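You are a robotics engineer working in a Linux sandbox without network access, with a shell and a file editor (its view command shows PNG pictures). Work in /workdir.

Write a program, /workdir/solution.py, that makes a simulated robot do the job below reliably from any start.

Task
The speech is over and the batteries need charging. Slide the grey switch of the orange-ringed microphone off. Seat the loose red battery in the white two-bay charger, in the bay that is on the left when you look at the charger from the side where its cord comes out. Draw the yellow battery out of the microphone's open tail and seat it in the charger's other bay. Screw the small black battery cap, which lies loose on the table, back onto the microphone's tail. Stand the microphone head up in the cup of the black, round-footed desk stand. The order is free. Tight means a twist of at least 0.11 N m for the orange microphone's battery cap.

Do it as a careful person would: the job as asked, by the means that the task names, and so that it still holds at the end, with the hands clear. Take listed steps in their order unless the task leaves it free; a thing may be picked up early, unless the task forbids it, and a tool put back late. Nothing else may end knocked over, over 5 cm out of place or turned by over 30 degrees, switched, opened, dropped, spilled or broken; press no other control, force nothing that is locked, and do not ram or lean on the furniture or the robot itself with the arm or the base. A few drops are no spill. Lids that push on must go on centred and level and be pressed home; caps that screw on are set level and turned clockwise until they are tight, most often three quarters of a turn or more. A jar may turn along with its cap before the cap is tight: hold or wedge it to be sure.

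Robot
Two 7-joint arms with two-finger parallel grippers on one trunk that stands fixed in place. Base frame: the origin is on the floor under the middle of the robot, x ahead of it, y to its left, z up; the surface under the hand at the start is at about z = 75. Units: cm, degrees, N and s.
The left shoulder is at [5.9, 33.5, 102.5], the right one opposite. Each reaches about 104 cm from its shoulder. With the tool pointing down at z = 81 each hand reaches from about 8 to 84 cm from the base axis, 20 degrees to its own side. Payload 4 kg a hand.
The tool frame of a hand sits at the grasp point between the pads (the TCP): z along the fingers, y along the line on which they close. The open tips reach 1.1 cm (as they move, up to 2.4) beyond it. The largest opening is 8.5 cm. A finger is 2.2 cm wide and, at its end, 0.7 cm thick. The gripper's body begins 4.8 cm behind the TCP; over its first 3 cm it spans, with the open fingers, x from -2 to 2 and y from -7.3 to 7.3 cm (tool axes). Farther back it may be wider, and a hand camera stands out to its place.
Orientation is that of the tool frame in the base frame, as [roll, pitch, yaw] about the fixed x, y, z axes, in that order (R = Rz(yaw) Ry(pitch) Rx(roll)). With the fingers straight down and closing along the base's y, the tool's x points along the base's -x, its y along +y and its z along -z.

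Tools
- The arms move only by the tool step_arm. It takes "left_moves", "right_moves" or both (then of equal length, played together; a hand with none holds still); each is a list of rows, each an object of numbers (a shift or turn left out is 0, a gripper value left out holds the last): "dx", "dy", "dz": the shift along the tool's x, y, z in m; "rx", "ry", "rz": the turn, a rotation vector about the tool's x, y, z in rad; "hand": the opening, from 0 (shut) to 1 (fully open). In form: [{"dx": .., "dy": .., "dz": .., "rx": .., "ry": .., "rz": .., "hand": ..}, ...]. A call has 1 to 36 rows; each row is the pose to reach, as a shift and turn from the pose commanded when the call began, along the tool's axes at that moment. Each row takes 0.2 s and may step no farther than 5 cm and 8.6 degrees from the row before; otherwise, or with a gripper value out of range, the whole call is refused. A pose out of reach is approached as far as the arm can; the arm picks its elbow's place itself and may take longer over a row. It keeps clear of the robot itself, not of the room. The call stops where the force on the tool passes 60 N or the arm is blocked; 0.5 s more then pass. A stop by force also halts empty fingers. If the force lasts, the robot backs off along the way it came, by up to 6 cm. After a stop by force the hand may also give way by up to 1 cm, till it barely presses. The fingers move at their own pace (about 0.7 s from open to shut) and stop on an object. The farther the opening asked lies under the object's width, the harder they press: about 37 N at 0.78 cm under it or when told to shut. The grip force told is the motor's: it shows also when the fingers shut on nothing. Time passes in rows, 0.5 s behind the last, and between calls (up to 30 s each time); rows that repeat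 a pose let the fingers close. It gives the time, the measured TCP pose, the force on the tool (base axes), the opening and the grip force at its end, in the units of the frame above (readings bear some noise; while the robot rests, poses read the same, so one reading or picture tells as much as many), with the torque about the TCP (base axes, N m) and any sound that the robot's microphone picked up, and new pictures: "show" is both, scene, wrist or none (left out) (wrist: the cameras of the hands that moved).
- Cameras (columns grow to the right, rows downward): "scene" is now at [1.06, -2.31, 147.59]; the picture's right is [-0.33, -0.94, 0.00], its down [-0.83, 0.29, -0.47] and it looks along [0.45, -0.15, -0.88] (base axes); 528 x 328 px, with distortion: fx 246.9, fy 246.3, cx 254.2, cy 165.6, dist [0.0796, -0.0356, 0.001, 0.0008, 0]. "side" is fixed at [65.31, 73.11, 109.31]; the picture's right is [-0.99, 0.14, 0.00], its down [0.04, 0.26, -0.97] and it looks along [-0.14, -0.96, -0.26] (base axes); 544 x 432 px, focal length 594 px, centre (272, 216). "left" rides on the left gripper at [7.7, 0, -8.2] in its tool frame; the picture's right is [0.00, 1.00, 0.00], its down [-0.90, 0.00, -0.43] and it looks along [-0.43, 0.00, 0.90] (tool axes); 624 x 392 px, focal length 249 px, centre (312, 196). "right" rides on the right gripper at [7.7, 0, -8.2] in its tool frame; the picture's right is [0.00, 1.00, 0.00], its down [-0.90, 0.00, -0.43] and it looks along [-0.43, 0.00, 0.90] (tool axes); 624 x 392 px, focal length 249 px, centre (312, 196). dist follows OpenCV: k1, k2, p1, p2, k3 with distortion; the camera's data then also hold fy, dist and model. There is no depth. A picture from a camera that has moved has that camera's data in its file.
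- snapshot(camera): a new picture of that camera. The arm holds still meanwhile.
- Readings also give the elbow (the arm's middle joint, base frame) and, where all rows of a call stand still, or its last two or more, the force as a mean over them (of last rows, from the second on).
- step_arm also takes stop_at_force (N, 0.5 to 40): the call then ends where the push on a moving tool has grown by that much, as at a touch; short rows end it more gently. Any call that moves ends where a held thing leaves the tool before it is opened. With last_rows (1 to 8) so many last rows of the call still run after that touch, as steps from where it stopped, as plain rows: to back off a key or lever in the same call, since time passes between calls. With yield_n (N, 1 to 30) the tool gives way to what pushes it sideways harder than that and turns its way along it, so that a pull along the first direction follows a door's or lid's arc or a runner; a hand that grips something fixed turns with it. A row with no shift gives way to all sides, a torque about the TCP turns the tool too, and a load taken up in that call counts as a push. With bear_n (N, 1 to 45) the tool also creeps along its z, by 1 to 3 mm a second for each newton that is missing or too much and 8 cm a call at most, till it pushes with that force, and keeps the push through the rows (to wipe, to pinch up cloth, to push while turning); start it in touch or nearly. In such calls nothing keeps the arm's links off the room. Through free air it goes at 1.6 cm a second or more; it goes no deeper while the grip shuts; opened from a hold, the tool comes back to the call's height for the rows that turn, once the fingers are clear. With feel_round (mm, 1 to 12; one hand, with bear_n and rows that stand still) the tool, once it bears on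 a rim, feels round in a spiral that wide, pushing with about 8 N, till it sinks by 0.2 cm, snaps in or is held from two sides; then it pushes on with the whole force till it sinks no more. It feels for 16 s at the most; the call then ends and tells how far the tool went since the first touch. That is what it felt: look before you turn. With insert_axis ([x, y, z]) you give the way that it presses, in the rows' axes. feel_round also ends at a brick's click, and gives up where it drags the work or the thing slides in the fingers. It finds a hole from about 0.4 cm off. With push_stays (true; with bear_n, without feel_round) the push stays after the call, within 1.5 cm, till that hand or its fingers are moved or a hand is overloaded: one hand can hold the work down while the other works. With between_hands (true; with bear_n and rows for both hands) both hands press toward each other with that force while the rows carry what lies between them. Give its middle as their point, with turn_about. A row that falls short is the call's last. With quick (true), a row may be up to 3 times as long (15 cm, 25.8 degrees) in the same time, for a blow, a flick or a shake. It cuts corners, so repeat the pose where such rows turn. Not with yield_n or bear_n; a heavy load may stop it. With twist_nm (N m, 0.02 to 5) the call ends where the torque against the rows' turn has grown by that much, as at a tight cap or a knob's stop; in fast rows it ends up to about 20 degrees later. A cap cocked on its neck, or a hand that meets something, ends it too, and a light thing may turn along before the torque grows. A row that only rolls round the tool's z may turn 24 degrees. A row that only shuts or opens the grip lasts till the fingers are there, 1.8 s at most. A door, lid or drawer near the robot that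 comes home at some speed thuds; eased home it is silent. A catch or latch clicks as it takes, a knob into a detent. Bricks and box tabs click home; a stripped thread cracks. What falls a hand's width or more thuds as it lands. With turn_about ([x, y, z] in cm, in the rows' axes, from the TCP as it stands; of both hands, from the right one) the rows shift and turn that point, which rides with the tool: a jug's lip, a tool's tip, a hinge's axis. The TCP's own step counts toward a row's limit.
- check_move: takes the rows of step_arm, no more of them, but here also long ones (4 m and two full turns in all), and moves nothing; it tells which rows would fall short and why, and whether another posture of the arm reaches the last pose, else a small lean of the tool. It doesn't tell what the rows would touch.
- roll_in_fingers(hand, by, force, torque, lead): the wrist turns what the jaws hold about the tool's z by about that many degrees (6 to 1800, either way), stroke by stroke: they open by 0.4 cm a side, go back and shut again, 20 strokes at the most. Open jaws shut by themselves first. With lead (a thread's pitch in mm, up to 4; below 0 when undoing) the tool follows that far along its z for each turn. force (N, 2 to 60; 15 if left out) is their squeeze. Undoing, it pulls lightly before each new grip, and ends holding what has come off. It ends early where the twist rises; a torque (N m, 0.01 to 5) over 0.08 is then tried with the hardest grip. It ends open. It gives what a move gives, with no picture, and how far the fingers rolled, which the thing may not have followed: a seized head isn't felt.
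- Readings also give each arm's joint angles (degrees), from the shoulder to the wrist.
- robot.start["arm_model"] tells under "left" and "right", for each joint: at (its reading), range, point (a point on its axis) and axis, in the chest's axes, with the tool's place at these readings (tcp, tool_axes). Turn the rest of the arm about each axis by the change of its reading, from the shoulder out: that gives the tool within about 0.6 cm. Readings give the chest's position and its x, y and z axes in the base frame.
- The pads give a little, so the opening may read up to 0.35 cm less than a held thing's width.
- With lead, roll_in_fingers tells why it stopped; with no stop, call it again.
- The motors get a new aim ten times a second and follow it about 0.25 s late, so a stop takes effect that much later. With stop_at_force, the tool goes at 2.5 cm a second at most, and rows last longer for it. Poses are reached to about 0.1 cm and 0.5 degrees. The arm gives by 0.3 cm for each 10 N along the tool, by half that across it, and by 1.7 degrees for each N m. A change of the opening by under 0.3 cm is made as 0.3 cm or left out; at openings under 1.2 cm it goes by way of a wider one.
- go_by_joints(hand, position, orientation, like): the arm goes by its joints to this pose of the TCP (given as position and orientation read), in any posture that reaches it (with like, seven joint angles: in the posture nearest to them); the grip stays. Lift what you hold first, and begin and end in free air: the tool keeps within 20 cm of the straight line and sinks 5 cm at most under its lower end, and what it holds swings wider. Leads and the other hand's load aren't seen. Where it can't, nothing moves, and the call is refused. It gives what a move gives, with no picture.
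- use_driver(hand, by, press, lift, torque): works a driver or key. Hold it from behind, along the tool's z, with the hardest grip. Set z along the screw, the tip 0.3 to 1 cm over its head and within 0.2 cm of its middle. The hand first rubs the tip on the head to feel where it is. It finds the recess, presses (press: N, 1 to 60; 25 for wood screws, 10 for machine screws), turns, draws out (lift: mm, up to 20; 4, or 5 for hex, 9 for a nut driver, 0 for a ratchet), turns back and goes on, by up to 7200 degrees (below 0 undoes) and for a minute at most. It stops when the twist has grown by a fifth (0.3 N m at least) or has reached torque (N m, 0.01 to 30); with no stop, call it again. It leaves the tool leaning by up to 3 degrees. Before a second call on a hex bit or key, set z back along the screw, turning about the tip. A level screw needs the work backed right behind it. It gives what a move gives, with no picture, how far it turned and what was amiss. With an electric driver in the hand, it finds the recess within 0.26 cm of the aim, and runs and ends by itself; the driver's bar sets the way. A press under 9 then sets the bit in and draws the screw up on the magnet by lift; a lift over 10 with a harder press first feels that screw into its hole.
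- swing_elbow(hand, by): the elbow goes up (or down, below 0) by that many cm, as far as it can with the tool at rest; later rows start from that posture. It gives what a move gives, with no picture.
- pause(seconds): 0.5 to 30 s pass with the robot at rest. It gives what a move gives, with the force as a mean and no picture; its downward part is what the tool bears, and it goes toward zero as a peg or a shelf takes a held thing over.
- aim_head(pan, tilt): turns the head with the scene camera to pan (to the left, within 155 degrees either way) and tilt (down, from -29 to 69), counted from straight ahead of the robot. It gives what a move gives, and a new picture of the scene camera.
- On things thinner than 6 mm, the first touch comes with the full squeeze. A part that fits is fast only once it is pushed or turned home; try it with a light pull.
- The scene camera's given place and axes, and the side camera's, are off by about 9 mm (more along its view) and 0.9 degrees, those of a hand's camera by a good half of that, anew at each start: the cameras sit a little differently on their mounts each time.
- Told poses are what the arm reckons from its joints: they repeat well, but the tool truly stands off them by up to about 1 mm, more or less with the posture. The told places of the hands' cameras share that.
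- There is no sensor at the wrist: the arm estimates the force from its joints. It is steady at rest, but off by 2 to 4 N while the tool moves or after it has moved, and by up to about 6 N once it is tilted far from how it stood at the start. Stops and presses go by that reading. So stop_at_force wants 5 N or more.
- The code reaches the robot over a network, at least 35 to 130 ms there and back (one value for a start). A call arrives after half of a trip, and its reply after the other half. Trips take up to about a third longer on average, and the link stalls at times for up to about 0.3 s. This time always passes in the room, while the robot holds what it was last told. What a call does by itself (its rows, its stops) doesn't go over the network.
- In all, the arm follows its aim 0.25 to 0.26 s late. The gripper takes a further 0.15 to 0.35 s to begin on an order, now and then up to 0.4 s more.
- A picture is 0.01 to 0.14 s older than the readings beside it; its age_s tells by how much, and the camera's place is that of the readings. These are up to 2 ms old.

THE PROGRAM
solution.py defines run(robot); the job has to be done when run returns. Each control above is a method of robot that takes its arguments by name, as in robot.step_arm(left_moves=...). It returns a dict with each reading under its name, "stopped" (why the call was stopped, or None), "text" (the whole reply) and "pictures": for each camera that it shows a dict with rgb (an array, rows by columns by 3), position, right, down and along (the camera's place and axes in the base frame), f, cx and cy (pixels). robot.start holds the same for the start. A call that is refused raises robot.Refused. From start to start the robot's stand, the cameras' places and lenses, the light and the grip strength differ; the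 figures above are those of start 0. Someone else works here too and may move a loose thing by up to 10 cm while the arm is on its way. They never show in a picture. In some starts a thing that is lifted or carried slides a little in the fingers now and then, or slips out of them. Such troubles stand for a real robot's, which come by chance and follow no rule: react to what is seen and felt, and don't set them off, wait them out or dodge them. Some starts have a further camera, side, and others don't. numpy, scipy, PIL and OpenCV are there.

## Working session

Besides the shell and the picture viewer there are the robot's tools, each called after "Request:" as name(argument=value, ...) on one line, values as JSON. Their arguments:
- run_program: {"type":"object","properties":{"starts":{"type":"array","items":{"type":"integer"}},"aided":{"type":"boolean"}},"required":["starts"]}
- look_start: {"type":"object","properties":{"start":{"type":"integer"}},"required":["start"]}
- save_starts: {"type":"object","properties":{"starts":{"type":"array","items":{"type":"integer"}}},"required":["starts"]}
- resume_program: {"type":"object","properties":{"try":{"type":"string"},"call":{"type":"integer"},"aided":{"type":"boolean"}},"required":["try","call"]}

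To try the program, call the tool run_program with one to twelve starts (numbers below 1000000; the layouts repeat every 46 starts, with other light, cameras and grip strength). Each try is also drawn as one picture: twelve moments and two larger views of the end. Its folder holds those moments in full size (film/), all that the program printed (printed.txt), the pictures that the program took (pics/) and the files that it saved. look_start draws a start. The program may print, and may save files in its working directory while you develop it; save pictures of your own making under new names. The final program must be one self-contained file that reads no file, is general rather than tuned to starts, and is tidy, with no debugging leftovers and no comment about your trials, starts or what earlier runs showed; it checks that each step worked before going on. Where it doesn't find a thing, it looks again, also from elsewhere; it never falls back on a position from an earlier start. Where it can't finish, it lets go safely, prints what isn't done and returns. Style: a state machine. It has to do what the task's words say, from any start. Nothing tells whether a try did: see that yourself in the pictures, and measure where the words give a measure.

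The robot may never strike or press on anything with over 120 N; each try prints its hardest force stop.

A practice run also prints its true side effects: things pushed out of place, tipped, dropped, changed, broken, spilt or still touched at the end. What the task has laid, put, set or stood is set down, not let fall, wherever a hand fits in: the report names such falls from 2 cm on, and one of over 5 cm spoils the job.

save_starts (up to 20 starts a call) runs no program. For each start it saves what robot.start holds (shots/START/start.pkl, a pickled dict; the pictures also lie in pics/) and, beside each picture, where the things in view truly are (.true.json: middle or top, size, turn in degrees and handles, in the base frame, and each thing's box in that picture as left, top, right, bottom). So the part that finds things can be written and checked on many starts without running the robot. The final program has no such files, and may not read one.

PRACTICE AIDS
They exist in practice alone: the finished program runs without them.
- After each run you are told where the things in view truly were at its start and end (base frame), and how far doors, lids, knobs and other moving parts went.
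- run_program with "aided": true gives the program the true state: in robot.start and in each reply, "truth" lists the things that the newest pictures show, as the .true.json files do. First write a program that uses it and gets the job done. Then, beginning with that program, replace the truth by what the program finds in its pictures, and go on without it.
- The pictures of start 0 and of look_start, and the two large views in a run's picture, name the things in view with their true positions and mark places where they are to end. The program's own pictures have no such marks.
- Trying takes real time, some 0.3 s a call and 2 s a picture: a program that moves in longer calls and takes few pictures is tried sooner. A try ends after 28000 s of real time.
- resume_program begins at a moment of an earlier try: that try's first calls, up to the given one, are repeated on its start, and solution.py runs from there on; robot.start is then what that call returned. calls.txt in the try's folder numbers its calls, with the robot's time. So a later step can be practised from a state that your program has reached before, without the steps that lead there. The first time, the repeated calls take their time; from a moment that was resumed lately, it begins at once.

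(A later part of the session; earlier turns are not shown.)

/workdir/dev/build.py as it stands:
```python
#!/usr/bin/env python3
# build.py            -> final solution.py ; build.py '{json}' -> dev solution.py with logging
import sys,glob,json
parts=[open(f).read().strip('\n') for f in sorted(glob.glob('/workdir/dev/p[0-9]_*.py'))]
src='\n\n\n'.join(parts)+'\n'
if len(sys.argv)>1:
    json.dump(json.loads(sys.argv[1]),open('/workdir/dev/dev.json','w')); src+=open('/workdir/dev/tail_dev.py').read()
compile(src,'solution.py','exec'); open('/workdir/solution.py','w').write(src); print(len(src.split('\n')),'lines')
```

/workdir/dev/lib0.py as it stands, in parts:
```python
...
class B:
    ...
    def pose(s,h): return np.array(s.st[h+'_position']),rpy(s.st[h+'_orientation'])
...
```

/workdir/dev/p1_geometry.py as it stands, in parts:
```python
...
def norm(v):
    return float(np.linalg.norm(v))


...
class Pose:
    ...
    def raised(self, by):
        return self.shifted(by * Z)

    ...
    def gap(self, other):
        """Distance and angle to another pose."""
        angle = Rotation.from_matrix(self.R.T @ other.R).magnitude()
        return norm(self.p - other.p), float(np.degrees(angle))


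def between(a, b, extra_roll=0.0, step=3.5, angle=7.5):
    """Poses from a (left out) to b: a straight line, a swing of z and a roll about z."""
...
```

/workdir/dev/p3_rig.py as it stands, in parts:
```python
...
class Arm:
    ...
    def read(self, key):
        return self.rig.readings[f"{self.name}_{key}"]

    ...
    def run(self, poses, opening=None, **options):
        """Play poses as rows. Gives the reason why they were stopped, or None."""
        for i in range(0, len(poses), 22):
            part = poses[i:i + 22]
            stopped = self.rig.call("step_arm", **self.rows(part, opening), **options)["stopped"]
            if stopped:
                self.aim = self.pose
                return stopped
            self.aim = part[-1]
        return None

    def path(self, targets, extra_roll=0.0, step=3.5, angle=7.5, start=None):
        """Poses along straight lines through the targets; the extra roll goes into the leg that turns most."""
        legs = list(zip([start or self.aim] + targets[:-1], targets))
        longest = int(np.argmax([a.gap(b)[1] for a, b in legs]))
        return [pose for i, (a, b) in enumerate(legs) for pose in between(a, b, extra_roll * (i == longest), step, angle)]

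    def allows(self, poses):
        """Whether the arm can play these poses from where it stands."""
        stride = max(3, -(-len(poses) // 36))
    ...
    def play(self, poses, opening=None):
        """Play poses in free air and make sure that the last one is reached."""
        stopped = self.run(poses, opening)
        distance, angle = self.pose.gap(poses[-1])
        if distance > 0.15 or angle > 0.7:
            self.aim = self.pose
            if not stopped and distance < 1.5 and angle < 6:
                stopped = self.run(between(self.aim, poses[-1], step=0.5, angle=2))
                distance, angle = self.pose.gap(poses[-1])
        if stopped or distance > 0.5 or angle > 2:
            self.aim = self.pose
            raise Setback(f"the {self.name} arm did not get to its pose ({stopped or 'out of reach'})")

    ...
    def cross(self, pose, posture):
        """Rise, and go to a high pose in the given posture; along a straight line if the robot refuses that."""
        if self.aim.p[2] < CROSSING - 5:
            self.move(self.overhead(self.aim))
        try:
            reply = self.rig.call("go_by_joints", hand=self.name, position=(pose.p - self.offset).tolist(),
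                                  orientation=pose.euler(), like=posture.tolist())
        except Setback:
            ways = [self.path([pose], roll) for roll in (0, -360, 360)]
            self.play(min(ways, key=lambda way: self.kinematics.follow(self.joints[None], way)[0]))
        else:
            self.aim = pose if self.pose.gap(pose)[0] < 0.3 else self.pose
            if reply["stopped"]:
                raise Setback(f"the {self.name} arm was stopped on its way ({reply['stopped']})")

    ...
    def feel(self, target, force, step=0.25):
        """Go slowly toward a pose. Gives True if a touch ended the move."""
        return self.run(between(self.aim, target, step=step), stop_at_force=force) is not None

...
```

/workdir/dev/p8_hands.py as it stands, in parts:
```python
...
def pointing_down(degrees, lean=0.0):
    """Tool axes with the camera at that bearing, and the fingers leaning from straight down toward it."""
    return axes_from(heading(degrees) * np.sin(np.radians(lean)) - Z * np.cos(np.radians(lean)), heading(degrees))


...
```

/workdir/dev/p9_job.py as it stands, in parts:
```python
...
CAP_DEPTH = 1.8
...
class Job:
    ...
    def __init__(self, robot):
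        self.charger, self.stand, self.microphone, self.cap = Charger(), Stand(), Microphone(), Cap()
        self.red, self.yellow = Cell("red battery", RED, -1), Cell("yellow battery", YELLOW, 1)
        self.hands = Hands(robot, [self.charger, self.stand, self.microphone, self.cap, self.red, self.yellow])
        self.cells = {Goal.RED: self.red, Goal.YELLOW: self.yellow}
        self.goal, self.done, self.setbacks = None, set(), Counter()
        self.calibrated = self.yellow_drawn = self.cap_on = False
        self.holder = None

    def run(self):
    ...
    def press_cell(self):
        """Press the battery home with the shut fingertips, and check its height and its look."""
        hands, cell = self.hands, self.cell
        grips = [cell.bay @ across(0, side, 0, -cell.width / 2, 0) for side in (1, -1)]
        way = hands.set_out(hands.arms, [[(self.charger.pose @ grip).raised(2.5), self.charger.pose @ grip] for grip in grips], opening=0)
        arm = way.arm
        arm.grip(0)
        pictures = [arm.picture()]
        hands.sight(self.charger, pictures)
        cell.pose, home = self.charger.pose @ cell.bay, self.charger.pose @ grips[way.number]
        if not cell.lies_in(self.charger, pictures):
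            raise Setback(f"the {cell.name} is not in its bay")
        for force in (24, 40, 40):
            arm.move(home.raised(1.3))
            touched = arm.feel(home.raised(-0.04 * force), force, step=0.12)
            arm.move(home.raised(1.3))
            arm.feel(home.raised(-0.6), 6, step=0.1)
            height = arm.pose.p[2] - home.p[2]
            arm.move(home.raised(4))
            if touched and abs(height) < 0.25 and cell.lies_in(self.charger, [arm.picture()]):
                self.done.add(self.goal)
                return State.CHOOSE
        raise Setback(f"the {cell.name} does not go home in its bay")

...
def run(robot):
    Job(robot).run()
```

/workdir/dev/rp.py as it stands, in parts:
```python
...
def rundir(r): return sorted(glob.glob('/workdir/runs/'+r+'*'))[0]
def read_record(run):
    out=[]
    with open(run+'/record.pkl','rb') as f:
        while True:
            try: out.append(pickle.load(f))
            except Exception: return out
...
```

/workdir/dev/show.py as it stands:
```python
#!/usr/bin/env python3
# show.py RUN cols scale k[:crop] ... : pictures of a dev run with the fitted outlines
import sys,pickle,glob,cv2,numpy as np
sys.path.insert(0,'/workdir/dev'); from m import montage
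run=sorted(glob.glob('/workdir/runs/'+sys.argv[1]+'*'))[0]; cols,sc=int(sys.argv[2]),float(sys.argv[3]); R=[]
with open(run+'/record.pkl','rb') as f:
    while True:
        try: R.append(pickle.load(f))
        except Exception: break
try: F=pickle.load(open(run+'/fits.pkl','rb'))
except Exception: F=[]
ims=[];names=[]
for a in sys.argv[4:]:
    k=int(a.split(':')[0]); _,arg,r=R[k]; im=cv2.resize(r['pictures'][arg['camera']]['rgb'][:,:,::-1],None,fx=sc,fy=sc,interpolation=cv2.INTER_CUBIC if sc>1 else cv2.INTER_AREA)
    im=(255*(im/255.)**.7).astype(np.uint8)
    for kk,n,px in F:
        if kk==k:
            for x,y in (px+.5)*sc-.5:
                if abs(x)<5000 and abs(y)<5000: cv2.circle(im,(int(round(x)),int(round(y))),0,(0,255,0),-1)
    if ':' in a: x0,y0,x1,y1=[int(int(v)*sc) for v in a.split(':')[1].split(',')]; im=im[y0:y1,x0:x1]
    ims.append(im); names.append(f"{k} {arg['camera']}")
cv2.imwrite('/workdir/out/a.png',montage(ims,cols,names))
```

```bash
cd /workdir/dev; sed -n 300,560p p9*.py
```

```text
                and self.hands.room(self.cap).free[FLOOR_PLAN.index(pose.p)] > 3)

    def stage_cap(self):
        """With leaning fingers, move the cap to a handy place."""
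        hands, cap = self.hands, self.cap
        shoulder = self.head_and_tail_arms[1].kinematics.shoulder
        outward = flat(cap.pose.p - shoulder)
        wanted = cap.pose.p - unit(outward) * max(norm(outward) - 56, 0)
        spots = [wanted + shift for shift in hands.room(cap).vacancies([wanted], 5)[:60]]
        spot = at_height(min(spots, key=lambda spot: norm(flat(spot - shoulder)) > 65), TABLE + 1.8)

        def options(room):
            for arm, lean, aside in product(hands.arms, (20, 32, 45, 57), (0, 30, -30)):
                axes = pointing_down(bearing(cap.pose.p - arm.kinematics.shoulder) + aside, lean)
                tool = gripping(cap.pose.p + 0.7 * Z, axes, 0.9, cap.width)
                grip, there = cap.pose.inverse() @ tool, tool.shifted(spot - cap.pose.p)
                yield (grip, room.route(tool, there, load_bulk(cap, grip.inverse())) + [there],
                       lean / 60 + room.crowding([there], cap.width + 1.2))

        arm, grip, _ = hands.approach(hands.arms, cap, options, cap.width + 2.4)
        hands.grasp(arm, cap, cap.pose @ grip)
        place = hands.carry(arm, [cap.pose.at(spot)])
        hands.sight_held(arm, [arm.picture()])
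        hands.lower(arm, place)
        arm.let_go()
        cap.pose = place
        return State.CHOOSE

    def on_neck(self, microphone, centre, yaw):
        """The tool pose along the erect microphone's axis that grips a cap whose centre is that far along it."""
        return gripping(microphone.to_world((centre - 1.72) * Z), axes_from(microphone.z, heading(yaw)), CAP_DEPTH, self.cap.width)

    def screwing(self, microphone, yaw):
        """The poses that the hand with the cap goes through at the erect microphone."""
        return [self.on_neck(microphone, centre, yaw - turned) for centre, turned in
                ((CAP_SET - 7, 0), (CAP_SET, 0), (CAP_SET, 75), (CAP_SET, 150))]

    def erect_microphone(self):
        """Stand the microphone on its head, held by one hand, with its neck leaning toward the other one."""
        hands, microphone = self.hands, self.microphone
        holder, worker = self.head_and_tail_arms
        inward = worker.kinematics.outward
        middle = np.array([51, -9 * inward, TABLE + 2.53])
        stands = []
        for shift, degrees in product(hands.room(microphone).vacancies([middle], 5.5, spacing=4)[:7], (60, 78, 96)):
            up = Z * np.cos(np.radians(15)) + heading(inward * degrees) * np.sin(np.radians(15))
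            pose = Pose(middle + shift + 18 * up, axes_from(-up, -heading(inward * degrees)))
            entry, *poses = self.screwing(pose, inward * (degrees - 90))
            strain = worker.kinematics.best_posture(entry, worker.path(poses, step=8, angle=15, start=entry))[1]
            near_cap = max(13 - norm(flat(pose.p - self.cap.pose.p)), 0) if self.cap.pose else 0
            stands.append((pose, inward * (degrees - 90), strain + near_cap + norm(shift) / 20))

        def options(room):
            for pose, _, cost in stands:
                erect = pose @ MICROPHONE_GRIP
                route = room.route(microphone.pose @ MICROPHONE_GRIP, erect, load_bulk(microphone, MICROPHONE_GRIP.inverse()))
                yield MICROPHONE_GRIP, route + [erect], cost + room.crowding([erect], microphone.width)

        _, grip, number = hands.approach([holder], microphone, options, microphone.width + 2.4)
        hands.grasp(holder, microphone, microphone.pose @ grip)
        pose, self.yaw, _ = stands[number]
        self.holder = holder
        self.await_microphone(worker, pose)
        hands.lower(holder, hands.carry(holder, [pose]))
        return State.TIGHTEN_CAP if self.cap_on else State.SET_CAP

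    def await_microphone(self, worker, erect):
        """Bring the free hand to wait at the side, in a posture that suits its work with the cap."""
        screwing, aside = self.screwing(erect, self.yaw), worker.kinematics.outward * Y
        if self.cap_on:
            plans, costs = [[screwing[0].shifted(16 * aside)] + screwing], None
        else:
            room = Room(np.maximum(self.hands.clutter, relief([Placed(self.microphone.shape, erect)])), [self.stand, self.charger])
            tools = [gripping(self.cap.pose.p + 1.72 * Z, pointing_down(self.yaw + aside), CAP_DEPTH, self.cap.width)
                     for aside in (0, 40, -40, 80, -80)]
            high = screwing[0].p[2]
            plans = [[tool.at(at_height(tool.p, CROSSING)).shifted(8 * aside), tool.raised(HOVER), tool,
                      tool.at(at_height(tool.p, high))] + screwing for tool in tools]
            costs = [room.crowding([tool], self.cap.width + 2.4) + i / 10 for i, tool in enumerate(tools)]
        way = self.hands.set_out([worker], plans, costs, self.cap.width + 2.4)
        worker.busy, self.cap_axes = True, way.plan[1].R

    def set_cap(self):
        """Fetch the cap, set it level on the neck and start its thread."""
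        hands, cap, microphone, holder = self.hands, self.cap, self.microphone, self.holder
        worker = hands.other(holder)

        def over_cap():
            return gripping(cap.pose.p + 1.72 * Z, self.cap_axes, CAP_DEPTH, cap.width)

        def holding_cap(centre):
            tool = self.on_neck(microphone.pose, centre, self.yaw)
            return Pose(microphone.pose.to_world(centre * Z), tool.R) @ Pose(worker.hold.p, swing(Z, worker.hold.z)).inverse()

        worker.move(over_cap().at(at_height(over_cap().p, CROSSING)), over_cap().raised(HOVER))
        if hands.sight(cap, [worker.picture()]) > 2 or cap.pose.z[2] > -0.9:
            raise Setback("the battery cap is no longer where it was")
        hands.grasp(worker, cap, over_cap())
        above = holding_cap(CAP_SET - 7)
        worker.move(worker.aim.raised(2), step=1.2)
        worker.move(worker.aim.at(at_height(worker.aim.p, above.p[2])), above)
        for gap in (7, 1.6, 1.3):
            worker.move(holding_cap(CAP_SET - gap))
            pictures = [worker.picture(), holder.picture()]
            hands.sight_held(holder, pictures)
            hands.sight_held(worker, pictures)
        worker.move(holding_cap(CAP_SET - 1.0))
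        worker.feel(holding_cap(CAP_SET + 0.6), 6, step=0.1)
        if microphone.pose.to_local((worker.pose @ worker.hold).p)[2] < CAP_SET - 0.35:
            worker.move(holding_cap(CAP_SET - 3))
            raise Setback("the battery cap does not go onto the neck")
        worker.origin = None
        self.mark_cap(True)
        start, axis = worker.aim, microphone.pose
        worker.run([start.turned(turn(axis.z, 7.5 * i), axis.p) for i in range(1, 21)], bear_n=5)
        worker.aim = worker.pose
        worker.let_go()
        worker.busy = True
        return State.TIGHTEN_CAP

    def tighten_cap(self):
        """Turn the cap stroke by stroke until the twist has risen and the gap is closed."""
        hands, cap, microphone, holder = self.hands, self.cap, self.microphone, self.holder
        worker, tight = hands.other(holder), False
        for _ in range(5):
            worker.move(self.on_neck(microphone.pose, CAP_SET - 5, self.yaw), opening=cap.width + 1.6)
            pictures = [worker.picture(), holder.picture()]
            hands.sight_held(holder, pictures)
            cap.pose = microphone.pose @ Pose(CAP_SET * Z)
            if not cap.confirm(pictures, slides(0.6, cap.pose.z) + slides(0.15, cap.pose.x, cap.pose.y) + pivots(5, cap.pose.x, cap.pose.y)):
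                raise Setback("the battery cap is not on the neck")
            sits, cap.pose = microphone.pose.inverse() @ cap.pose, None
            if tight and sits.p[2] > CAP_HOME - 0.2 and angle_between(sits.z, Z) < 4:
                self.done.add(Goal.CAP)
                worker.busy = False
                worker.move(worker.aim.backed(3).shifted(16 * worker.kinematics.outward * Y))
                return State.STAND_MICROPHONE if self.stand.pose else State.RECOVER
            tool = self.on_neck(microphone.pose, sits.p[2], self.yaw)
            worker.move(tool.backed(3))
            if worker.feel(tool, 8) and worker.pose.gap(tool)[0] > 0.5:
                raise Setback("the fingers met something before they were round the battery cap")
            reply = hands.rig.call("roll_in_fingers", hand=worker.name, by=540, force=30, torque=TWIST, lead=3)
            tight = "rose" in (reply["stopped"] or "")
            worker.aim = worker.pose
            worker.move(worker.aim.backed(4), opening=cap.width + 1.6, step=1)
        raise Setback("the battery cap does not get tight")

    # ------------------------------------------------------------ the stand

    def standing(self, arm):
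        """Poses of the microphone in the stand's cup, for several bearings of the hand that holds it."""
        straight = bearing(self.stand.pose.p - arm.kinematics.shoulder)
        neck = self.stand.pose.p + (Stand.FLOOR + 2.65) * Z
        return [Pose(neck, axes_from(Z, -heading(straight + aside))) for aside in (0, 15, -15, 30, -30, 45, -45)]

    def take_microphone(self):
        hands, microphone = self.hands, self.microphone

        def options(room):
            for arm, roll in product(hands.arms, (0, 360, -360)):
                for pose in self.standing(arm)[:3]:
                    stood = pose @ MICROPHONE_GRIP
                    route = room.route(microphone.pose @ MICROPHONE_GRIP, stood, load_bulk(microphone, MICROPHONE_GRIP.inverse()), roll)
                    yield MICROPHONE_GRIP, route + [stood], len(route) / 100

        self.holder, grip, _ = hands.approach(hands.arms, microphone, options, microphone.width + 2.4)
        hands.grasp(self.holder, microphone, microphone.pose @ grip)
        return State.STAND_MICROPHONE

    def watch_stand(self, watcher):
        """Bring the free hand to where it sees the stand's cup from the side, and look."""
        cup = self.stand.pose.p + Stand.RIM * Z
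        carrier = bearing(cup - self.hands.other(watcher).kinematics.shoulder)
        views = [(viewing(cup, carrier - watcher.kinematics.outward * aside, slope, 26), abs(aside - 85) / 40)
                 for aside in (85, 70, 100, 55) for slope in (42, 55)]
        self.hands.set_out([watcher], [[view] for view, _ in views], [cost for _, cost in views], FULL_OPENING)
        return self.hands.sight(self.stand, [watcher.picture()])

    def stand_microphone(self):
        """Turn the microphone head up and lower it into the cup, watched by the free hand."""
        hands, microphone, stand, holder = self.hands, self.microphone, self.stand, self.holder
        watcher, self.goal = hands.other(holder), Goal.STAND
        clear_of_rim = Stand.RIM - Stand.FLOOR + 2
        moved = np.inf
        for _ in range(8):
            if moved > 3:
                if self.watch_stand(watcher) > 3:
                    continue
                poses, room = self.standing(holder), hands.room(microphone, stand)
                costs = [room.crowding([pose @ holder.hold.inverse()], 6) + i / 8 for i, pose in enumerate(poses)]
                axes = hands.carry(holder, poses, costs).R
            goal = Pose(self.standing(holder)[0].p, axes)
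            holder.move((goal @ holder.hold.inverse()).raised(clear_of_rim), step=2)
            pictures = [watcher.picture(), holder.picture()]
            moved = hands.sight(stand, pictures[:1])
            hands.sight_held(holder, pictures)
            goal = Pose(self.standing(holder)[0].p, axes)
            tail = microphone.pose.to_world(-2.65 * Z)
            if norm(flat(tail - goal.p)) < 0.4 and angle_between(microphone.pose.z, Z) < 3:
                holder.move((goal @ holder.hold.inverse()).raised(clear_of_rim - 0.7))
                hands.lower(holder, goal)
                if microphone.pose.p[2] < goal.p[2] + 1:
                    break
                holder.move(holder.aim.raised(max(goal.p[2] + clear_of_rim - microphone.pose.p[2], 1)))
        else:
            raise Setback("the microphone does not go into the stand's cup")
        holder.grip(6)
        holder.let_go(back=6)
        holder.move(holder.aim.backed(6).raised(8))
        microphone.pose = goal
        if not microphone.confirm([watcher.picture(), holder.picture()], propped(0.6, 4) + on_level(0.3)):
            raise Setback("the microphone does not stand in the cup")
        watcher.move(watcher.aim.backed(8).raised(4))
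        self.done.add(Goal.STAND)
        return State.FINISH

    # ------------------------------------------------------------ setbacks and the end

    def free_hands(self):
        """Put back what has been lifted, and let go; the smaller load first."""
        for arm in sorted(self.hands.arms, key=lambda arm: arm.load is self.microphone):
            arm.aim = arm.pose
            if arm.origin and arm.opening > 0.5:
                if not self.hands.other(arm).load:
                    self.hands.park(self.hands.other(arm))
                self.hands.put_down(arm, [arm.origin.turned(turn(Z, degrees)) for degrees in (0, 15, -15)])
            elif arm.aim.p[2] < CROSSING + 8:
                arm.let_go()
            arm.busy, arm.load, arm.origin = False, None, None

    def recover(self):
        self.free_hands()
        return State.LOOK

    def finish(self):
        if Goal.STAND not in self.done:
            try:
                self.free_hands()
                for arm in self.hands.arms:
                    self.hands.park(arm)
            except Setback as setback:
                print(f"The hands could not be cleared: {setback}.")
        for goal in Goal:
            if goal not in self.done:
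                print(f"Not done: {goal.value}.")


def run(robot):
    Job(robot).run()
```

```bash
cd /workdir/dev; ./lg 019 "=== switch_off" 200 120 | grep -v TRUTH
```

```text
=== switch_off (call 26, cpu 13)
#30 t=79 step L [59.99, -8.69, 82.81] [180, -40, -90] F=[0.0, 0.1, 0.4] w=5.83 
   way left no 0/3 cost 0.27 cpu 0.1
   confirm(True,[0.11 0.04]) microphone pics [31] score 0.43 p=[60.   -6.06 76.66] z=[-0.   -1.    0.05] x=[0.   0.05 1.  ]
#32 t=80 step L [60.0, -8.68, 82.82] [-180, -40, -90] F=[0.0, 0.0, 0.3] w=5.83 
#33 t=85 step stop=8 L [59.97, -8.7, 77.88] [180, -40, -90] F=[0.9, 0.7, 1.5] w=5.83 
#34 t=86 step L [59.96, -8.69, 77.9] [-180, -40, -90] F=[0.9, 0.7, 1.5] w=3.4 
   confirm(True,[0.07 0.04]) microphone pics [35] score 0.38 p=[59.97 -6.02 76.6 ] z=[ 0.   -1.    0.05] x=[0.   0.05 1.  ]
   knob [10.95  1.5 ]
#38 t=93 step R [59.75, -18.24, 85.54] [177, -1, 0] F=[0.6, -0.1, 0.3] w=0.0 
   way right no 0/2 cost 0.24 cpu 0.0
   confirm(True,[0.01 0.05]) microphone pics [39, 40] score 0.43 p=[59.96 -6.02 76.6 ] z=[ 0.   -1.    0.05] x=[-0.    0.05  1.  ]
   knob [10.95  1.5 ]
#41 t=94 step R [59.85, -18.25, 83.14] [177, -1, 0] F=[1.1, -1.0, 1.4] w=0.0 
#42 t=98 step stop=6 R [59.83, -18.45, 81.51] [177, -1, 0] F=[1.3, -0.8, 2.6] w=0.0 stopped in row 15 (right hand): the force on the tool changed by as much as was asked; the commanded
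#43 t=98 step R [59.8, -18.44, 81.59] [177, -1, 0] F=[1.3, -1.7, 0.9] w=0.0 
#44 t=102 step stop=14 R [59.91, -16.6, 81.55] [177, -2, 0] F=[0.1, -5.8, 3.0] w=0.0  heard: click
#45 t=104 step R [59.79, -18.18, 85.66] [177, -2, 0] F=[-0.5, 0.5, 0.1] w=0.0 
   confirm(True,[0.02 0.05]) microphone pics [46, 47] score 0.43 p=[59.97 -6.04 76.6 ] z=[ 0.   -1.    0.05] x=[0.   0.05 1.  ]
   knob [9.9 1.5]
#48 t=106 step R [59.72, -18.18, 96.99] [177, -2, 0] F=[-1.3, -0.2, 0.6] w=0.0 
#50 t=111 step L [59.95, -8.71, 77.88] [180, -40, -90] F=[1.1, 0.5, 1.2] w=4.64 
#51 t=112 step L [59.92, -6.11, 80.93] [180, -40, -90] F=[-0.3, -0.3, 0.0] w=4.64 
=== choose (call 51, cpu 13)
=== take_cell (call 51, cpu 13)
#52 t=115 step L [60.01, -6.03, 96.88] [180, -40, -90] F=[0.1, 1.1, 0.4] w=4.64 
#55 t=120 step L [55.45, 7.4, 82.62] [-180, 0, -80] F=[-0.8, -0.1, -0.3] w=3.24 
   way left no 0/6 cost 0.30 cpu 0.3
   confirm(True,[0.03 0.27]) red battery pics [56] score 0.47 p=[55.43  7.5  75.7 ] z=[ 0.17 -0.99  0.  ] x=[0. 0. 1.]
#57 t=121 step L [55.46, 7.41, 82.62] [-180, 0, -80] F=[-0.6, -0.1, -0.3] w=3.24 
#58 t=126 step stop=8 L [55.45, 7.41, 77.55] [-180, 0, -80] F=[-0.7, 1.9, 0.1] w=3.24 
#59 t=127 step L [55.44, 7.43, 77.53] [-180, 0, -80] F=[-0.7, 2.1, 0.4] w=1.4 
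=== seat_cell (call 59, cpu 14)
#61 t=129 step L [55.34, 7.45, 81.05] [-180, 0, -80] F=[-1.2, 2.2, -0.9] w=1.4 
#62 t=133 step L [42.95, 11.62, 82.9] [180, 0, -180] F=[-0.2, 0.5, 0.0] w=1.4 
#63 t=134 step L [42.97, 11.6, 81.53] [180, 0, 180] F=[0.2, 0.4, 1.8] w=1.4 
   confirm(True,[0.08 0.02]) charger pics [64] score 0.39 p=[43.02  8.99 74.92] z=[0. 0. 1.] x=[-1. -0.  0.]
   confirm(True,[0.06 1.69]) red battery pics [64] score 0.26 p=[43.05 11.61 79.67] z=[-1.    0.   -0.03] x=[-0.03 -0.    1.  ]
   hold left p=[-0.07 -0.03  1.91] z=[ 1.   -0.    0.03]
#65 t=135 step L [42.97, 11.64, 81.26] [-180, -2, 180] F=[-0.3, 0.3, 2.3] w=1.4 
#66 t=139 step stop=7 L [43.0, 11.63, 80.11] [-180, -1, 180] F=[-1.4, 0.6, 2.3] w=1.4 stopped in row 14 (left hand): the force on the tool changed by as much as was asked; the commanded 
#67 t=142 step stop=22 L [43.0, 11.64, 79.72] [-180, -2, -180] F=[-1.0, 0.6, 1.5] w=1.4 stopped in row 12 (left hand): the force on the tool changed by as much as was asked; the commanded 
#68 t=143 step L [42.91, 11.69, 79.73] [180, -2, -180] F=[-0.7, 0.5, 1.4] w=2.59 
#69 t=144 step L [43.04, 11.69, 82.27] [-180, -2, -180] F=[-0.1, 1.2, -0.7] w=2.59 
=== press_cell (call 69, cpu 14)
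#71 t=146 step L [42.98, 11.79, 82.93] [-180, 0, -180] F=[-1.1, 1.3, -0.1] w=0.0 
   way left no 0/2 cost -0.22 cpu 0.1
#72 t=146 step L [42.97, 11.79, 82.92] [-180, 0, -180] F=[-1.3, 1.2, -0.1] w=0.0 
   confirm(True,[0.19 0.01]) charger pics [73] score 0.43 p=[42.93  9.16 74.93] z=[0. 0. 1.] x=[-1. -0.  0.]
#74 t=147 step L [42.78, 11.93, 81.7] [-180, 0, -180] F=[-0.2, -0.1, 1.3] w=0.0 
#75 t=148 step L [43.02, 11.78, 81.9] [180, 0, -180] F=[-0.1, -0.3, 1.1] w=0.0 
#76 t=152 step stop=24 L [43.03, 11.66, 80.55] [-180, 0, 180] F=[-2.6, 1.5, 23.0] w=0.0 
#77 t=153 step L [43.03, 11.83, 81.81] [180, 0, -180] F=[-0.8, -0.6, -0.2] w=0.0 
#78 t=157 step stop=6 L [43.02, 11.81, 80.62] [180, 0, -180] F=[-0.7, 0.4, 0.8] w=0.0 stopped in row 16 (left hand): the force on the tool changed by as much as was asked; the commanded 
#79 t=159 step L [42.85, 11.77, 84.45] [180, 0, -180] F=[-0.3, -0.6, -0.8] w=0.0 
#80 t=160 step L [42.88, 11.76, 81.81] [180, 0, -180] F=[0.0, -0.3, -0.1] w=0.0 
#81 t=165 step stop=40 L [42.9, 11.85, 80.56] [180, 0, -180] F=[-5.0, 5.9, 29.3] w=0.0 
#82 t=166 step stop=40 L [42.9, 11.85, 80.56] [180, 0, -180] F=[-6.5, 7.8, 38.3] w=0.0 
#83 t=167 step L [42.92, 11.82, 81.75] [-180, 0, -180] F=[-0.3, 0.9, -0.4] w=0.0 
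#84 t=171 step stop=6 L [42.89, 11.82, 80.6] [-180, 0, -180] F=[1.1, 0.7, 0.8] w=0.0 stopped in row 15 (left hand): the force on the tool changed by as much as was asked; the commanded 
#85 t=172 step L [42.96, 11.84, 84.49] [180, 0, 180] F=[0.2, 1.5, -1.0] w=0.0 
#86 t=173 step L [42.89, 11.81, 81.7] [180, 0, 180] F=[1.2, 1.1, -0.7] w=0.0 
#87 t=178 step stop=40 L [42.98, 11.83, 80.58] [180, 0, 180] F=[-4.9, 7.0, 29.5] w=0.0 
#88 t=179 step stop=40 L [42.98, 11.82, 80.58] [180, 0, 180] F=[-6.5, 8.6, 38.6] w=0.0 
#89 t=180 step L [42.99, 11.85, 81.8] [180, 0, 180] F=[0.0, 2.0, -1.8] w=0.0 
#90 t=184 step stop=6 L [42.95, 11.78, 80.61] [180, 0, 180] F=[-0.9, 2.3, 0.8] w=0.0 stopped in row 15 (left hand): the force on the tool changed by as much as was asked; the commanded 
#91 t=184 step L [42.95, 11.84, 84.51] [180, 0, -180] F=[-0.5, 1.7, -0.1] w=0.0 
!!! SETBACK the red battery does not go home in its bay
```

```bash
cd /workdir/dev; cat > /tmp/a.py <<'E'
exec(open('/workdir/dev/rp.py').read())
R=read_record(rundir('019'))
print(R[66][2]['text'])
print(R[74][1]); print(R[75][1])
E
python3 /tmp/a.py
```

```text
clock: 138.7
left_position: [43.0, 11.63, 80.11]
left_orientation: [-180.0, -1.4, 179.9]
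left_wrist_force: [-1.4, 0.6, 2.3]
left_ft_torque: [-0.17, -0.18, -0.12]
left_grip_width: 1.4
left_gripper_force: 36.9
left_joint angles: [-7.5, 55.0, -62.3, 106.2, 56.8, 58.6, 100.4]
left_elbow: [39.71, 38.39, 127.09]
right_position: [37.97, -37.95, 108.0]
right_orientation: [180.0, 0.3, 0.0]
right_wrist_force: [0.5, -0.9, 1.3]
right_ft_torque: [-0.06, -0.01, 0.17]
right_grip_width: 0.0
right_gripper_force: 27.2
right_joint angles: [-76.5, 19.6, -88.8, 96.6, 19.7, 83.7, -14.5]
right_elbow: [8.01, -46.38, 142.3]
left joints allow a turn about the tool's z of: [80.0, -360.0]
chest position: [-0.01, 0.0, 102.47]
chest axes: [[1.0, 0.0, 0.0], [0.0, 1.0, 0.0], [0.0, 0.0, 1.0]]
head pan, tilt: [-19.1, 61.9]
stopped in row 14 (left hand): the force on the tool changed by as much as was asked; the commanded pose now lies on the row's line, as far along as the tool got
{'left_moves': [{'dx': 0.0008406912259435017, 'dy': 0.0016662985364472149, 'dz': 0.011983111874207992, 'rx': -2.6731644796162914e-22, 'ry': 5.407068046723095e-23, 'rz': -0.0001854265345129195}]}
{'left_moves': [{'dx': -0.0013984616125906513, 'dy': -0.001143664749100477, 'dz': -0.0007459047685985354, 'rx': -0.001747432015299373, 'ry': -0.006980787551186831, 'rz': 0.0006105330623330482}]}
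```

```bash
cd /workdir/dev; python3 - <<'E'
import re
p='p3_rig.py'; s=open(p).read()
s=s.replace('''            if stopped:
                self.aim = self.pose
                return stopped
            self.aim = part[-1]
        return None
''','''            if stopped:
                passed = self.path(part, step=0.02, angle=0.5) + [self.aim]
                self.aim = min(passed, key=lambda pose: norm(pose.p - self.pose.p) + norm(pose.R - self.pose.R))
                self.take_bearings()
                return stopped
            self.aim = part[-1]
        return None

    def take_bearings(self):
        """Take the measured pose for the aim if the arm has not followed that."""
        distance, angle = self.pose.gap(self.aim)
        if distance > 0.35 or angle > 1.5:
            self.aim = self.pose
''')
s=s.replace('''        distance, angle = self.pose.gap(poses[-1])
        if distance > 0.15 or angle > 0.7:
            self.aim = self.pose
            if not stopped and distance < 1.5 and angle < 6:
                stopped = self.run(between(self.aim, poses[-1], step=0.5, angle=2))
                distance, angle = self.pose.gap(poses[-1])
        if stopped or distance > 0.5 or angle > 2:
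''','''        self.take_bearings()
        distance, angle = self.aim.gap(poses[-1])
        if not stopped and self.aim is not poses[-1] and distance < 1.5 and angle < 6:
            stopped = self.run(between(self.aim, poses[-1], step=0.5, angle=2))
        distance, angle = self.pose.gap(poses[-1])
        if stopped or distance > 0.6 or angle > 2.5:
''')
s=s.replace('''            self.aim = pose if self.pose.gap(pose)[0] < 0.3 else self.pose
''','''            self.aim = pose
            self.take_bearings()
''')
open(p,'w').write(s)
p='p9_job.py'; s=open(p).read()
s=s.replace("touched = arm.feel(home.raised(-0.04 * force), force, step=0.12)","arm.feel(home.raised(-0.04 * force), force, step=0.12)")
s=s.replace("if touched and abs(height) < 0.25","if abs(height) < 0.25")
s=s.replace("self.holder = None\n","self.holder = self.yaw = self.cap_axes = None\n")
s=s.replace('''pointing_down(self.yaw + aside), CAP_DEPTH, self.cap.width)
                     for aside in (0, 40, -40, 80, -80)]''','''pointing_down(self.yaw + turned), CAP_DEPTH, self.cap.width)
                     for turned in (0, 40, -40, 80, -80)]''')
open(p,'w').write(s)
E
./build.py '{"setbacks":0,"truth":["cell","battery cap","orange-ringed"]}'
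```

```text
1908 lines
```

Request:
run_program(starts=[0], aided=true)

```text
start 0: the program ran to its end; ended at 338 s after 178 calls; force stops 0; side effects: guest mic is still touched; picture: runs/020_start0/film.png
truly, at the start (base frame, cm): orange microphone switch middle [60.0, -16.9, 79.3], slid to 1.0 (shut 0.0, open 1.0); rechargeable cell middle [55.4, 7.5, 75.7], turned -170.0 degrees; right charger bay top [43.0, 11.7, 76.8], turned 90.0 degrees; rechargeable cell middle [60.0, -7.0, 76.6], turned -90.0 degrees; left charger bay top [43.0, 6.3, 76.8], turned 90.0 degrees; orange-ringed microphone middle [60.0, -16.3, 77.1], turned -90.0 degrees; cup of the desk stand top [77.0, 15.0, 77.0], turned 180.0 degrees; reset key middle [41.0, -36.2, 80.8], slid to -0.0 (shut 0.0, open 0.2); timer power switch middle [45.9, -36.6, 77.5], slid to 0.0 (shut 0.0, open 1.2); cell charger middle [43.0, 9.0, 76.5], turned 90.0 degrees; applause cassette middle [48.2, 26.0, 75.6], turned -90.0 degrees; start and stop key middle [41.0, -40.8, 80.8], slid to -0.0 (shut 0.0, open 0.2); pen pot middle [27.0, 32.0, 79.9], turned 180.0 degrees; charger cord middle [28.2, 11.3, 76.5]; rubber stamp middle [61.0, 20.0, 78.8], turned -90.0 degrees; timer plug middle [25.0, -15.0, 79.2], turned 180.0 degrees
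truly, at the end (base frame, cm): orange microphone switch middle [61.6, -15.9, 79.0], slid to -0.0 (shut 0.0, open 1.0); rechargeable cell middle [43.1, 11.7, 77.5], turned 90.0 degrees; right charger bay top [43.0, 11.7, 76.8], turned 90.0 degrees; rechargeable cell middle [43.1, 6.2, 77.5], turned 90.0 degrees; left charger bay top [43.0, 6.3, 76.8], turned 90.0 degrees; orange-ringed microphone middle [60.8, -16.3, 77.1], turned -171.0 degrees; cup of the desk stand top [77.0, 15.0, 77.0], turned 180.0 degrees; rubber stamp middle [61.0, 20.0, 78.8], turned -90.0 degrees; orange microphone's battery cap middle [55.5, 6.9, 76.8], turned -178.0 degrees; cell charger middle [43.0, 9.0, 76.5], turned 90.0 degrees; applause cassette middle [48.2, 26.0, 75.6], turned -90.0 degrees; timer power switch middle [45.9, -36.6, 77.5], slid to 0.0 (shut 0.0, open 1.2); microphone desk stand middle [77.0, 15.0, 79.7], turned 180.0 degrees; reset key middle [41.0, -36.2, 80.8], slid to -0.0 (shut 0.0, open 0.2); ink pad lid middle [52.4, 37.0, 75.5], turned to 175.0 degrees (shut 0.0, open 175.0); ink pad middle [59.6, 37.0, 75.7], turned 180.0 degrees
truly, parts that move: orange microphone switch slides from 0 (shut) to 10 (open) mm: 10 at the start, -0 to 10 on the way, -0 at the end; reset key slides from 0 (shut) to 2 (open) mm: -0 at the start, -0 to -0 on the way, -0 at the end; timer power switch slides from 0 (shut) to 12 (open) mm: 0 at the start, 0 to 0 on the way, 0 at the end; start and stop key slides from 0 (shut) to 2 (open) mm: -0 at the start, -0 to -0 on the way, -0 at the end; speech length dial turns from 0 (shut) to 180 (open) degrees: 0 at the start, 0 to 0 on the way, 0 at the end; ink pad lid turns from 0 (shut) to 175 (open) degrees: 175 at the start, 175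 to 175 on the way, 175 at the end; ballot box lid turns from 0 (shut) to 105 (open) degrees: -0 at the start, -0 to -0 on the way, -0 at the end
STOPPED at setback
```

```bash
cd /workdir/dev; ./lg 020 "=== draw_cell" 200 170 | grep -v TRUTH | sed 's/stopped in row.*/STOP/'
```

```text
=== draw_cell (call 90, cpu 18)
#91 t=167 step L [42.92, 11.78, 96.98] [-180, 0, 180] F=[0.0, 0.4, -1.2] w=0.0 
#95 t=180 step R [59.95, -19.92, 83.56] [180, -20, 90] F=[0.6, -0.5, 1.9] w=6.19 
   way right no 0/3 cost 0.13 cpu 0.1
   confirm(True,[0.55 1.59]) microphone pics [96] score 0.44 p=[60.54 -6.01 76.61] z=[ 0.02 -1.    0.05] x=[-0.    0.05  1.  ]
#97 t=181 step R [60.83, -19.92, 83.53] [-180, -20, 91] F=[0.4, -0.9, -0.2] w=6.19 
#98 t=186 step stop=8 R [60.91, -19.89, 78.48] [-180, -20, 91] F=[-0.1, -0.4, 0.3] w=6.19 
#99 t=188 step R [60.9, -19.89, 78.5] [-180, -20, 91] F=[0.1, -0.3, 0.4] w=3.8 
#102 t=194 step L [60.48, -3.8, 83.27] [180, -30, -89] F=[-1.3, -0.1, 0.3] w=3.01 
   way left no 0/3 cost 0.22 cpu 0.1
   confirm(True,[0.27 0.35]) microphone pics [103] score 0.14 p=[60.47 -6.09 76.37] z=[ 0.03 -1.    0.05] x=[-0.    0.05  1.  ]
#104 t=195 step L [60.44, -3.85, 83.23] [180, -30, -88] F=[-1.2, 0.0, -0.2] w=3.01 
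#105 t=200 step stop=8 L [60.41, -3.83, 77.91] [180, -30, -88] F=[-1.0, 0.1, 0.3] w=3.01 
#106 t=201 step L [60.39, -3.82, 77.91] [180, -30, -88] F=[-1.1, 0.4, 0.2] w=1.44 
#107 t=205 step L [60.21, 1.22, 77.65] [180, -30, -88] F=[-0.9, 0.3, 0.6] w=1.44 
#109 t=206 step L [60.29, 1.18, 79.79] [180, -30, -88] F=[-0.7, -0.2, -0.4] w=1.44 
#110 t=207 step L [60.17, 4.14, 79.33] [180, -27, -88] F=[-0.3, -0.6, 1.1] w=1.44 
#111 t=210 step stop=6 L [60.24, 4.15, 77.66] [180, -27, -88] F=[-1.3, 0.6, 1.3] w=1.44 STOP
#112 t=211 step L [60.24, 4.15, 77.66] [180, -27, -88] F=[-1.1, 0.4, 0.4] w=2.59 
#113 t=212 step L [60.21, 6.01, 81.25] [180, -27, -88] F=[-0.3, -0.7, -0.1] w=2.59 
#114 t=213 step R [60.9, -19.89, 78.5] [-180, -20, 91] F=[-0.4, -0.4, 0.4] w=5.0 
#115 t=215 step R [60.92, -21.23, 82.29] [-180, -20, 91] F=[-0.7, -0.5, 0.6] w=5.0 
=== choose (call 115, cpu 18)
=== take_cell (call 115, cpu 18)
#116 t=217 step R [60.95, -21.17, 97.02] [-180, -20, 91] F=[1.3, -1.2, 0.2] w=4.97 
#119 t=224 step L [60.29, 0.99, 82.47] [-180, 0, -88] F=[-0.5, 0.6, 1.1] w=3.2 
   way left no 0/6 cost 0.05 cpu 0.4
   confirm(True,[0.05 0.79]) yellow battery pics [120] score 0.43 p=[60.33  1.1  75.7 ] z=[ 0.04 -1.    0.  ] x=[0. 0. 1.]
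#121 t=225 step L [60.3, 1.08, 82.45] [-180, 0, -88] F=[-0.2, 0.7, 1.0] w=3.2 
#122 t=229 step stop=8 L [60.25, 1.08, 77.48] [-180, 0, -88] F=[-0.7, 1.5, 0.2] w=3.2 
#123 t=231 step L [60.33, 1.06, 77.49] [-180, 0, -88] F=[-0.4, 1.4, -0.2] w=1.4 
=== seat_cell (call 123, cpu 19)
#125 t=232 step L [60.35, 1.08, 80.76] [-180, 0, -88] F=[-1.0, 0.6, -1.0] w=1.4 
#126 t=235 step L [42.95, 6.27, 82.47] [180, 0, 180] F=[0.3, 1.5, 0.8] w=1.4 
#127 t=236 step L [42.93, 6.28, 81.43] [180, 0, -180] F=[-0.5, 2.0, 0.2] w=1.4 
   confirm(True,[0.07 0.16]) charger pics [128] score 0.41 p=[42.99  8.98 74.88] z=[0. 0. 1.] x=[-1. -0.  0.]
   confirm(True,[0.08 1.48]) yellow battery pics [128] score 0.22 p=[42.97  6.28 79.56] z=[-1.    0.   -0.03] x=[-0.03 -0.    1.  ]
   hold left p=[-0.02 -0.03  1.93] z=[ 1.   -0.    0.03]
#129 t=238 step L [42.96, 6.28, 81.23] [-180, -2, -180] F=[-0.1, 2.4, 0.2] w=1.4 
#130 t=241 step stop=7 L [43.04, 6.26, 79.85] [-180, -2, -180] F=[-0.5, 1.9, 0.0] w=1.4 STOP
#131 t=244 step stop=22 L [43.04, 6.22, 79.72] [-180, -1, 180] F=[-3.5, 5.4, 20.5] w=1.4 
#132 t=246 step L [43.03, 6.24, 79.73] [-180, -1, -180] F=[-0.1, 1.4, -0.2] w=2.59 
#133 t=247 step L [43.08, 6.27, 81.18] [180, -2, -180] F=[0.6, 1.1, -0.3] w=2.59 
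=== press_cell (call 133, cpu 19)
#135 t=248 step L [42.96, 6.21, 82.9] [180, 0, -180] F=[0.4, 0.8, -0.4] w=0.0 
   way left no 0/2 cost -0.22 cpu 0.1
#136 t=249 step L [42.95, 6.22, 82.88] [180, 0, -180] F=[0.5, 0.9, -0.5] w=0.0 
   confirm(True,[0.07 0.05]) charger pics [137] score 0.43 p=[43.01  9.04 74.92] z=[0. 0. 1.] x=[-1. -0.  0.]
#138 t=250 step L [42.98, 6.3, 81.73] [180, 0, -180] F=[0.2, -0.4, 0.9] w=0.0 
#139 t=255 step stop=24 L [43.04, 6.18, 80.58] [-180, 0, -180] F=[-0.6, -1.1, 3.2] w=0.0 STOP
#140 t=256 step L [43.02, 6.25, 81.68] [180, 0, -180] F=[0.2, 0.4, -0.5] w=0.0 
#141 t=259 step stop=6 L [43.02, 6.31, 80.59] [180, 0, -180] F=[-1.3, 0.4, 1.1] w=0.0 STOP
#142 t=260 step L [43.0, 6.27, 84.48] [-180, 0, -180] F=[0.0, 0.7, -1.6] w=0.0 
=== choose (call 143, cpu 19)
=== stage_cap (call 143, cpu 19)
#144 t=263 step L [42.96, 6.3, 97.01] [-180, 0, -180] F=[0.2, 1.3, 0.3] w=0.0 
#148 t=276 step R [69.74, -2.4, 83.82] [180, -20, 56] F=[1.4, -0.2, 1.2] w=5.69 
   way right no 13/24 cost 0.62 cpu 1.2
   confirm(True,[0.04 0.  ]) battery cap pics [149] score 0.58 p=[69.95 -2.04 76.8 ] z=[ 0.  0. -1.] x=[1. 0. 0.]
#150 t=277 step R [69.72, -2.4, 83.85] [180, -20, 56] F=[1.3, -0.3, 0.7] w=5.69 
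#151 t=282 step stop=8 R [69.68, -2.44, 78.84] [180, -20, 56] F=[-0.4, -0.1, 1.0] w=5.69 
#152 t=284 step R [69.68, -2.45, 78.84] [180, -20, 56] F=[-0.4, -0.1, 1.1] w=3.28 
#154 t=285 step R [69.73, -2.46, 80.86] [180, -20, 56] F=[-0.2, 0.0, 0.4] w=3.28 
#155 t=287 step R [54.63, 5.93, 80.84] [180, -20, 56] F=[0.7, -1.0, 0.1] w=3.28 
   confirm(True,[ 0.64 10.72]) battery cap pics [156] score 0.63 p=[54.65  5.95 78.36] z=[-0.1  -0.16 -0.98] x=[ 0.99 -0.01 -0.1 ]
   hold right p=[-0.8   0.01  2.37] z=[-0.51 -0.    0.86]
#157 t=290 step stop=6 R [54.6, 5.95, 78.97] [180, -29, 56] F=[0.1, 0.1, 0.4] w=3.24 STOP
#158 t=291 step R [54.59, 5.94, 78.96] [180, -30, 56] F=[0.1, -0.5, 0.4] w=4.48 
#159 t=292 step R [53.54, 4.3, 82.4] [180, -30, 56] F=[0.5, -1.1, -0.1] w=4.48 
=== choose (call 159, cpu 21)
=== erect_microphone (call 159, cpu 21)
#160 t=295 step R [53.35, 3.97, 96.96] [180, -30, 56] F=[0.3, 0.1, -0.6] w=4.48 
#161 t=296 step R [53.51, 4.39, 96.93] [-180, -28, 56] F=[0.9, -1.0, 1.6] w=4.48 
#164 t=302 step R [60.75, -13.51, 82.79] [180, 3, 91] F=[0.3, -2.5, 1.8] w=5.96 
   way right no 8/21 cost 0.93 cpu 0.6
   confirm(True,[0.24 0.21]) microphone pics [165] score 0.29 p=[60.53 -6.04 76.59] z=[ 0.03 -1.    0.05] x=[-0.    0.05  1.  ]
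#166 t=303 step R [60.71, -13.41, 82.77] [180, 3, 92] F=[0.6, -0.9, 1.6] w=5.96 
#167 t=307 step stop=8 R [60.76, -13.44, 77.94] [180, 3, 92] F=[0.9, 0.3, 1.6] w=5.96 
#168 t=309 step R [60.76, -13.44, 77.97] [180, 3, 92] F=[0.5, 0.1, 1.7] w=3.53 
#170 check left hand would fall short: row 9, 10, 11, 12, 13, 14, 15 (row 9: the arm would meet the other arm; short by 0.0 cm and 14.0 degrees; another posture of the arm reaches the last pose)
#172 check left hand would fall short: row 10, 11, 12, 13, 14, 15, 16 (row 10: the arm would meet the other arm; short by 0.0 cm and 14.0 degrees; another posture of the arm reaches the last pose)
#174 check left hand would fall short: row 10, 11, 12, 13, 14, 15, 16 (row 10: the arm would meet the other arm; short by 0.0 cm and 14.0 degrees; another posture of the arm reaches the last pose)
#176 check left hand would fall short: row 12, 13, 14, 15, 16, 17, 18 (row 12: the arm would meet the other arm; short by 0.0 cm and 14.0 degrees; another posture of the arm reaches the last pose)
#178 check left hand would fall short: row 12, 13, 14, 15, 16, 17, 18 (row 12: the arm would meet the other arm; short by 0.0 cm and 14.0 degrees; another posture of the arm reaches the last pose)
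!!! SETBACK no arm finds a way to its work
```

View /workdir/runs/020_start0/film.png

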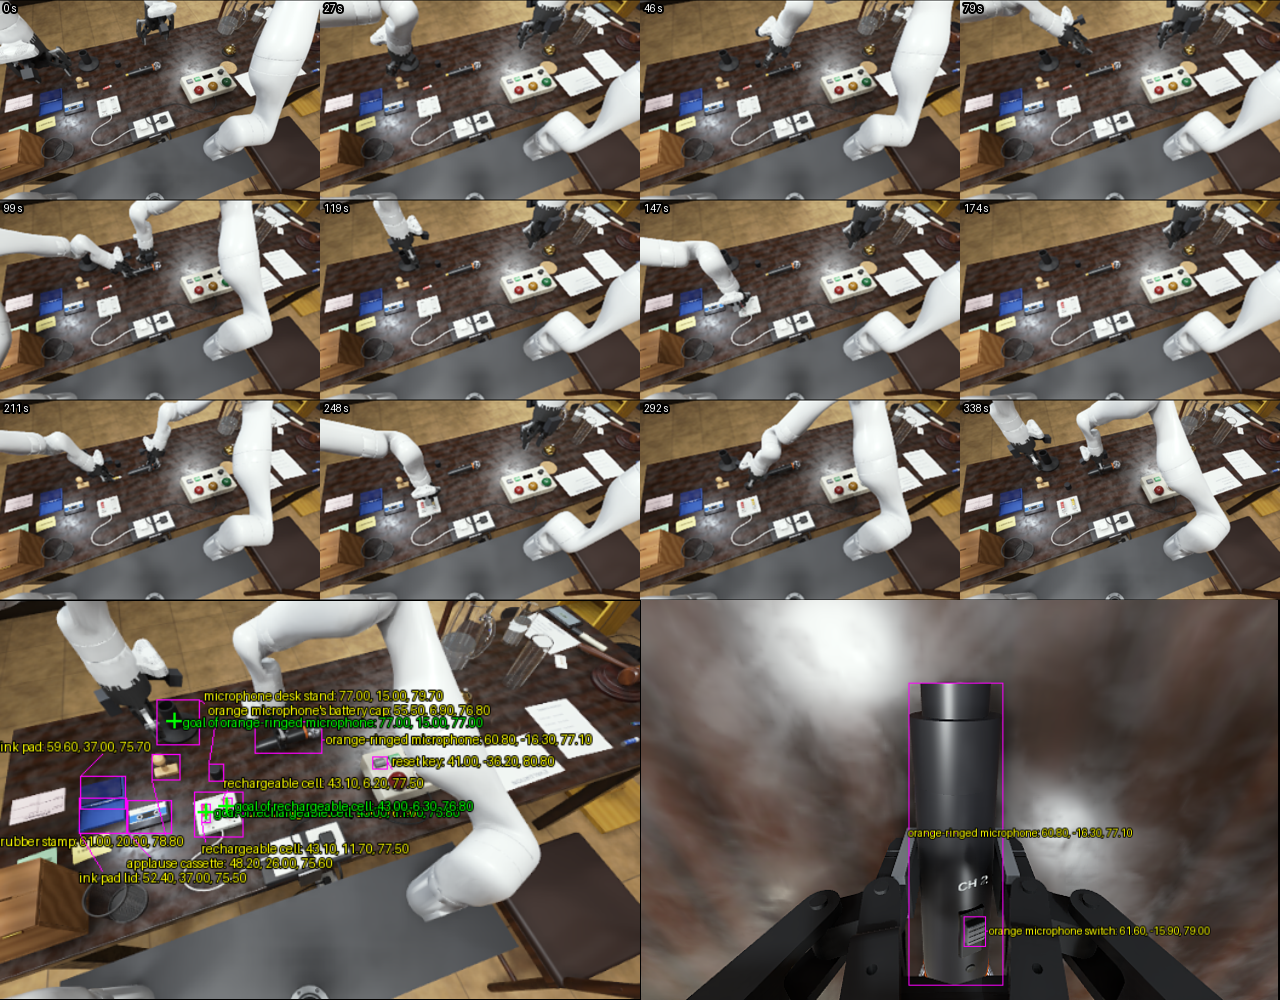

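```bash
cd /workdir/dev; ./show.py 020 2 1 103 156 165 128; grep -A3 -n "#155\|#153" ../runs/020_start0/log.txt | cut -c1-160; grep "TRUTH" ../runs/020_start0/log.txt | grep "ery cap" | tail -4
```

```text
299:#155 t=287 step R [54.63, 5.93, 80.84] [180, -20, 56] F=[0.7, -1.0, 0.1] w=3.28 q=[13, 52, -39, 88, 44, 34, -13] 
300-   TRUTH rgeable cell [43.1, 11.7, 77.5] 90.0 90
301-   TRUTH rgeable cell [43.1, 6.2, 77.5] 90.0 90
302-   TRUTH d microphone [60.8, -16.3, 77.1] -171.0 93
   TRUTH  battery cap [70.0, -2.0, 76.8] 180.0 0
   TRUTH  battery cap [70.0, -2.0, 76.8] 180.0 0
   TRUTH  battery cap [54.9, 6.4, 78.8] -180.0 0
   TRUTH  battery cap [55.5, 6.9, 76.8] -178.0 0
```

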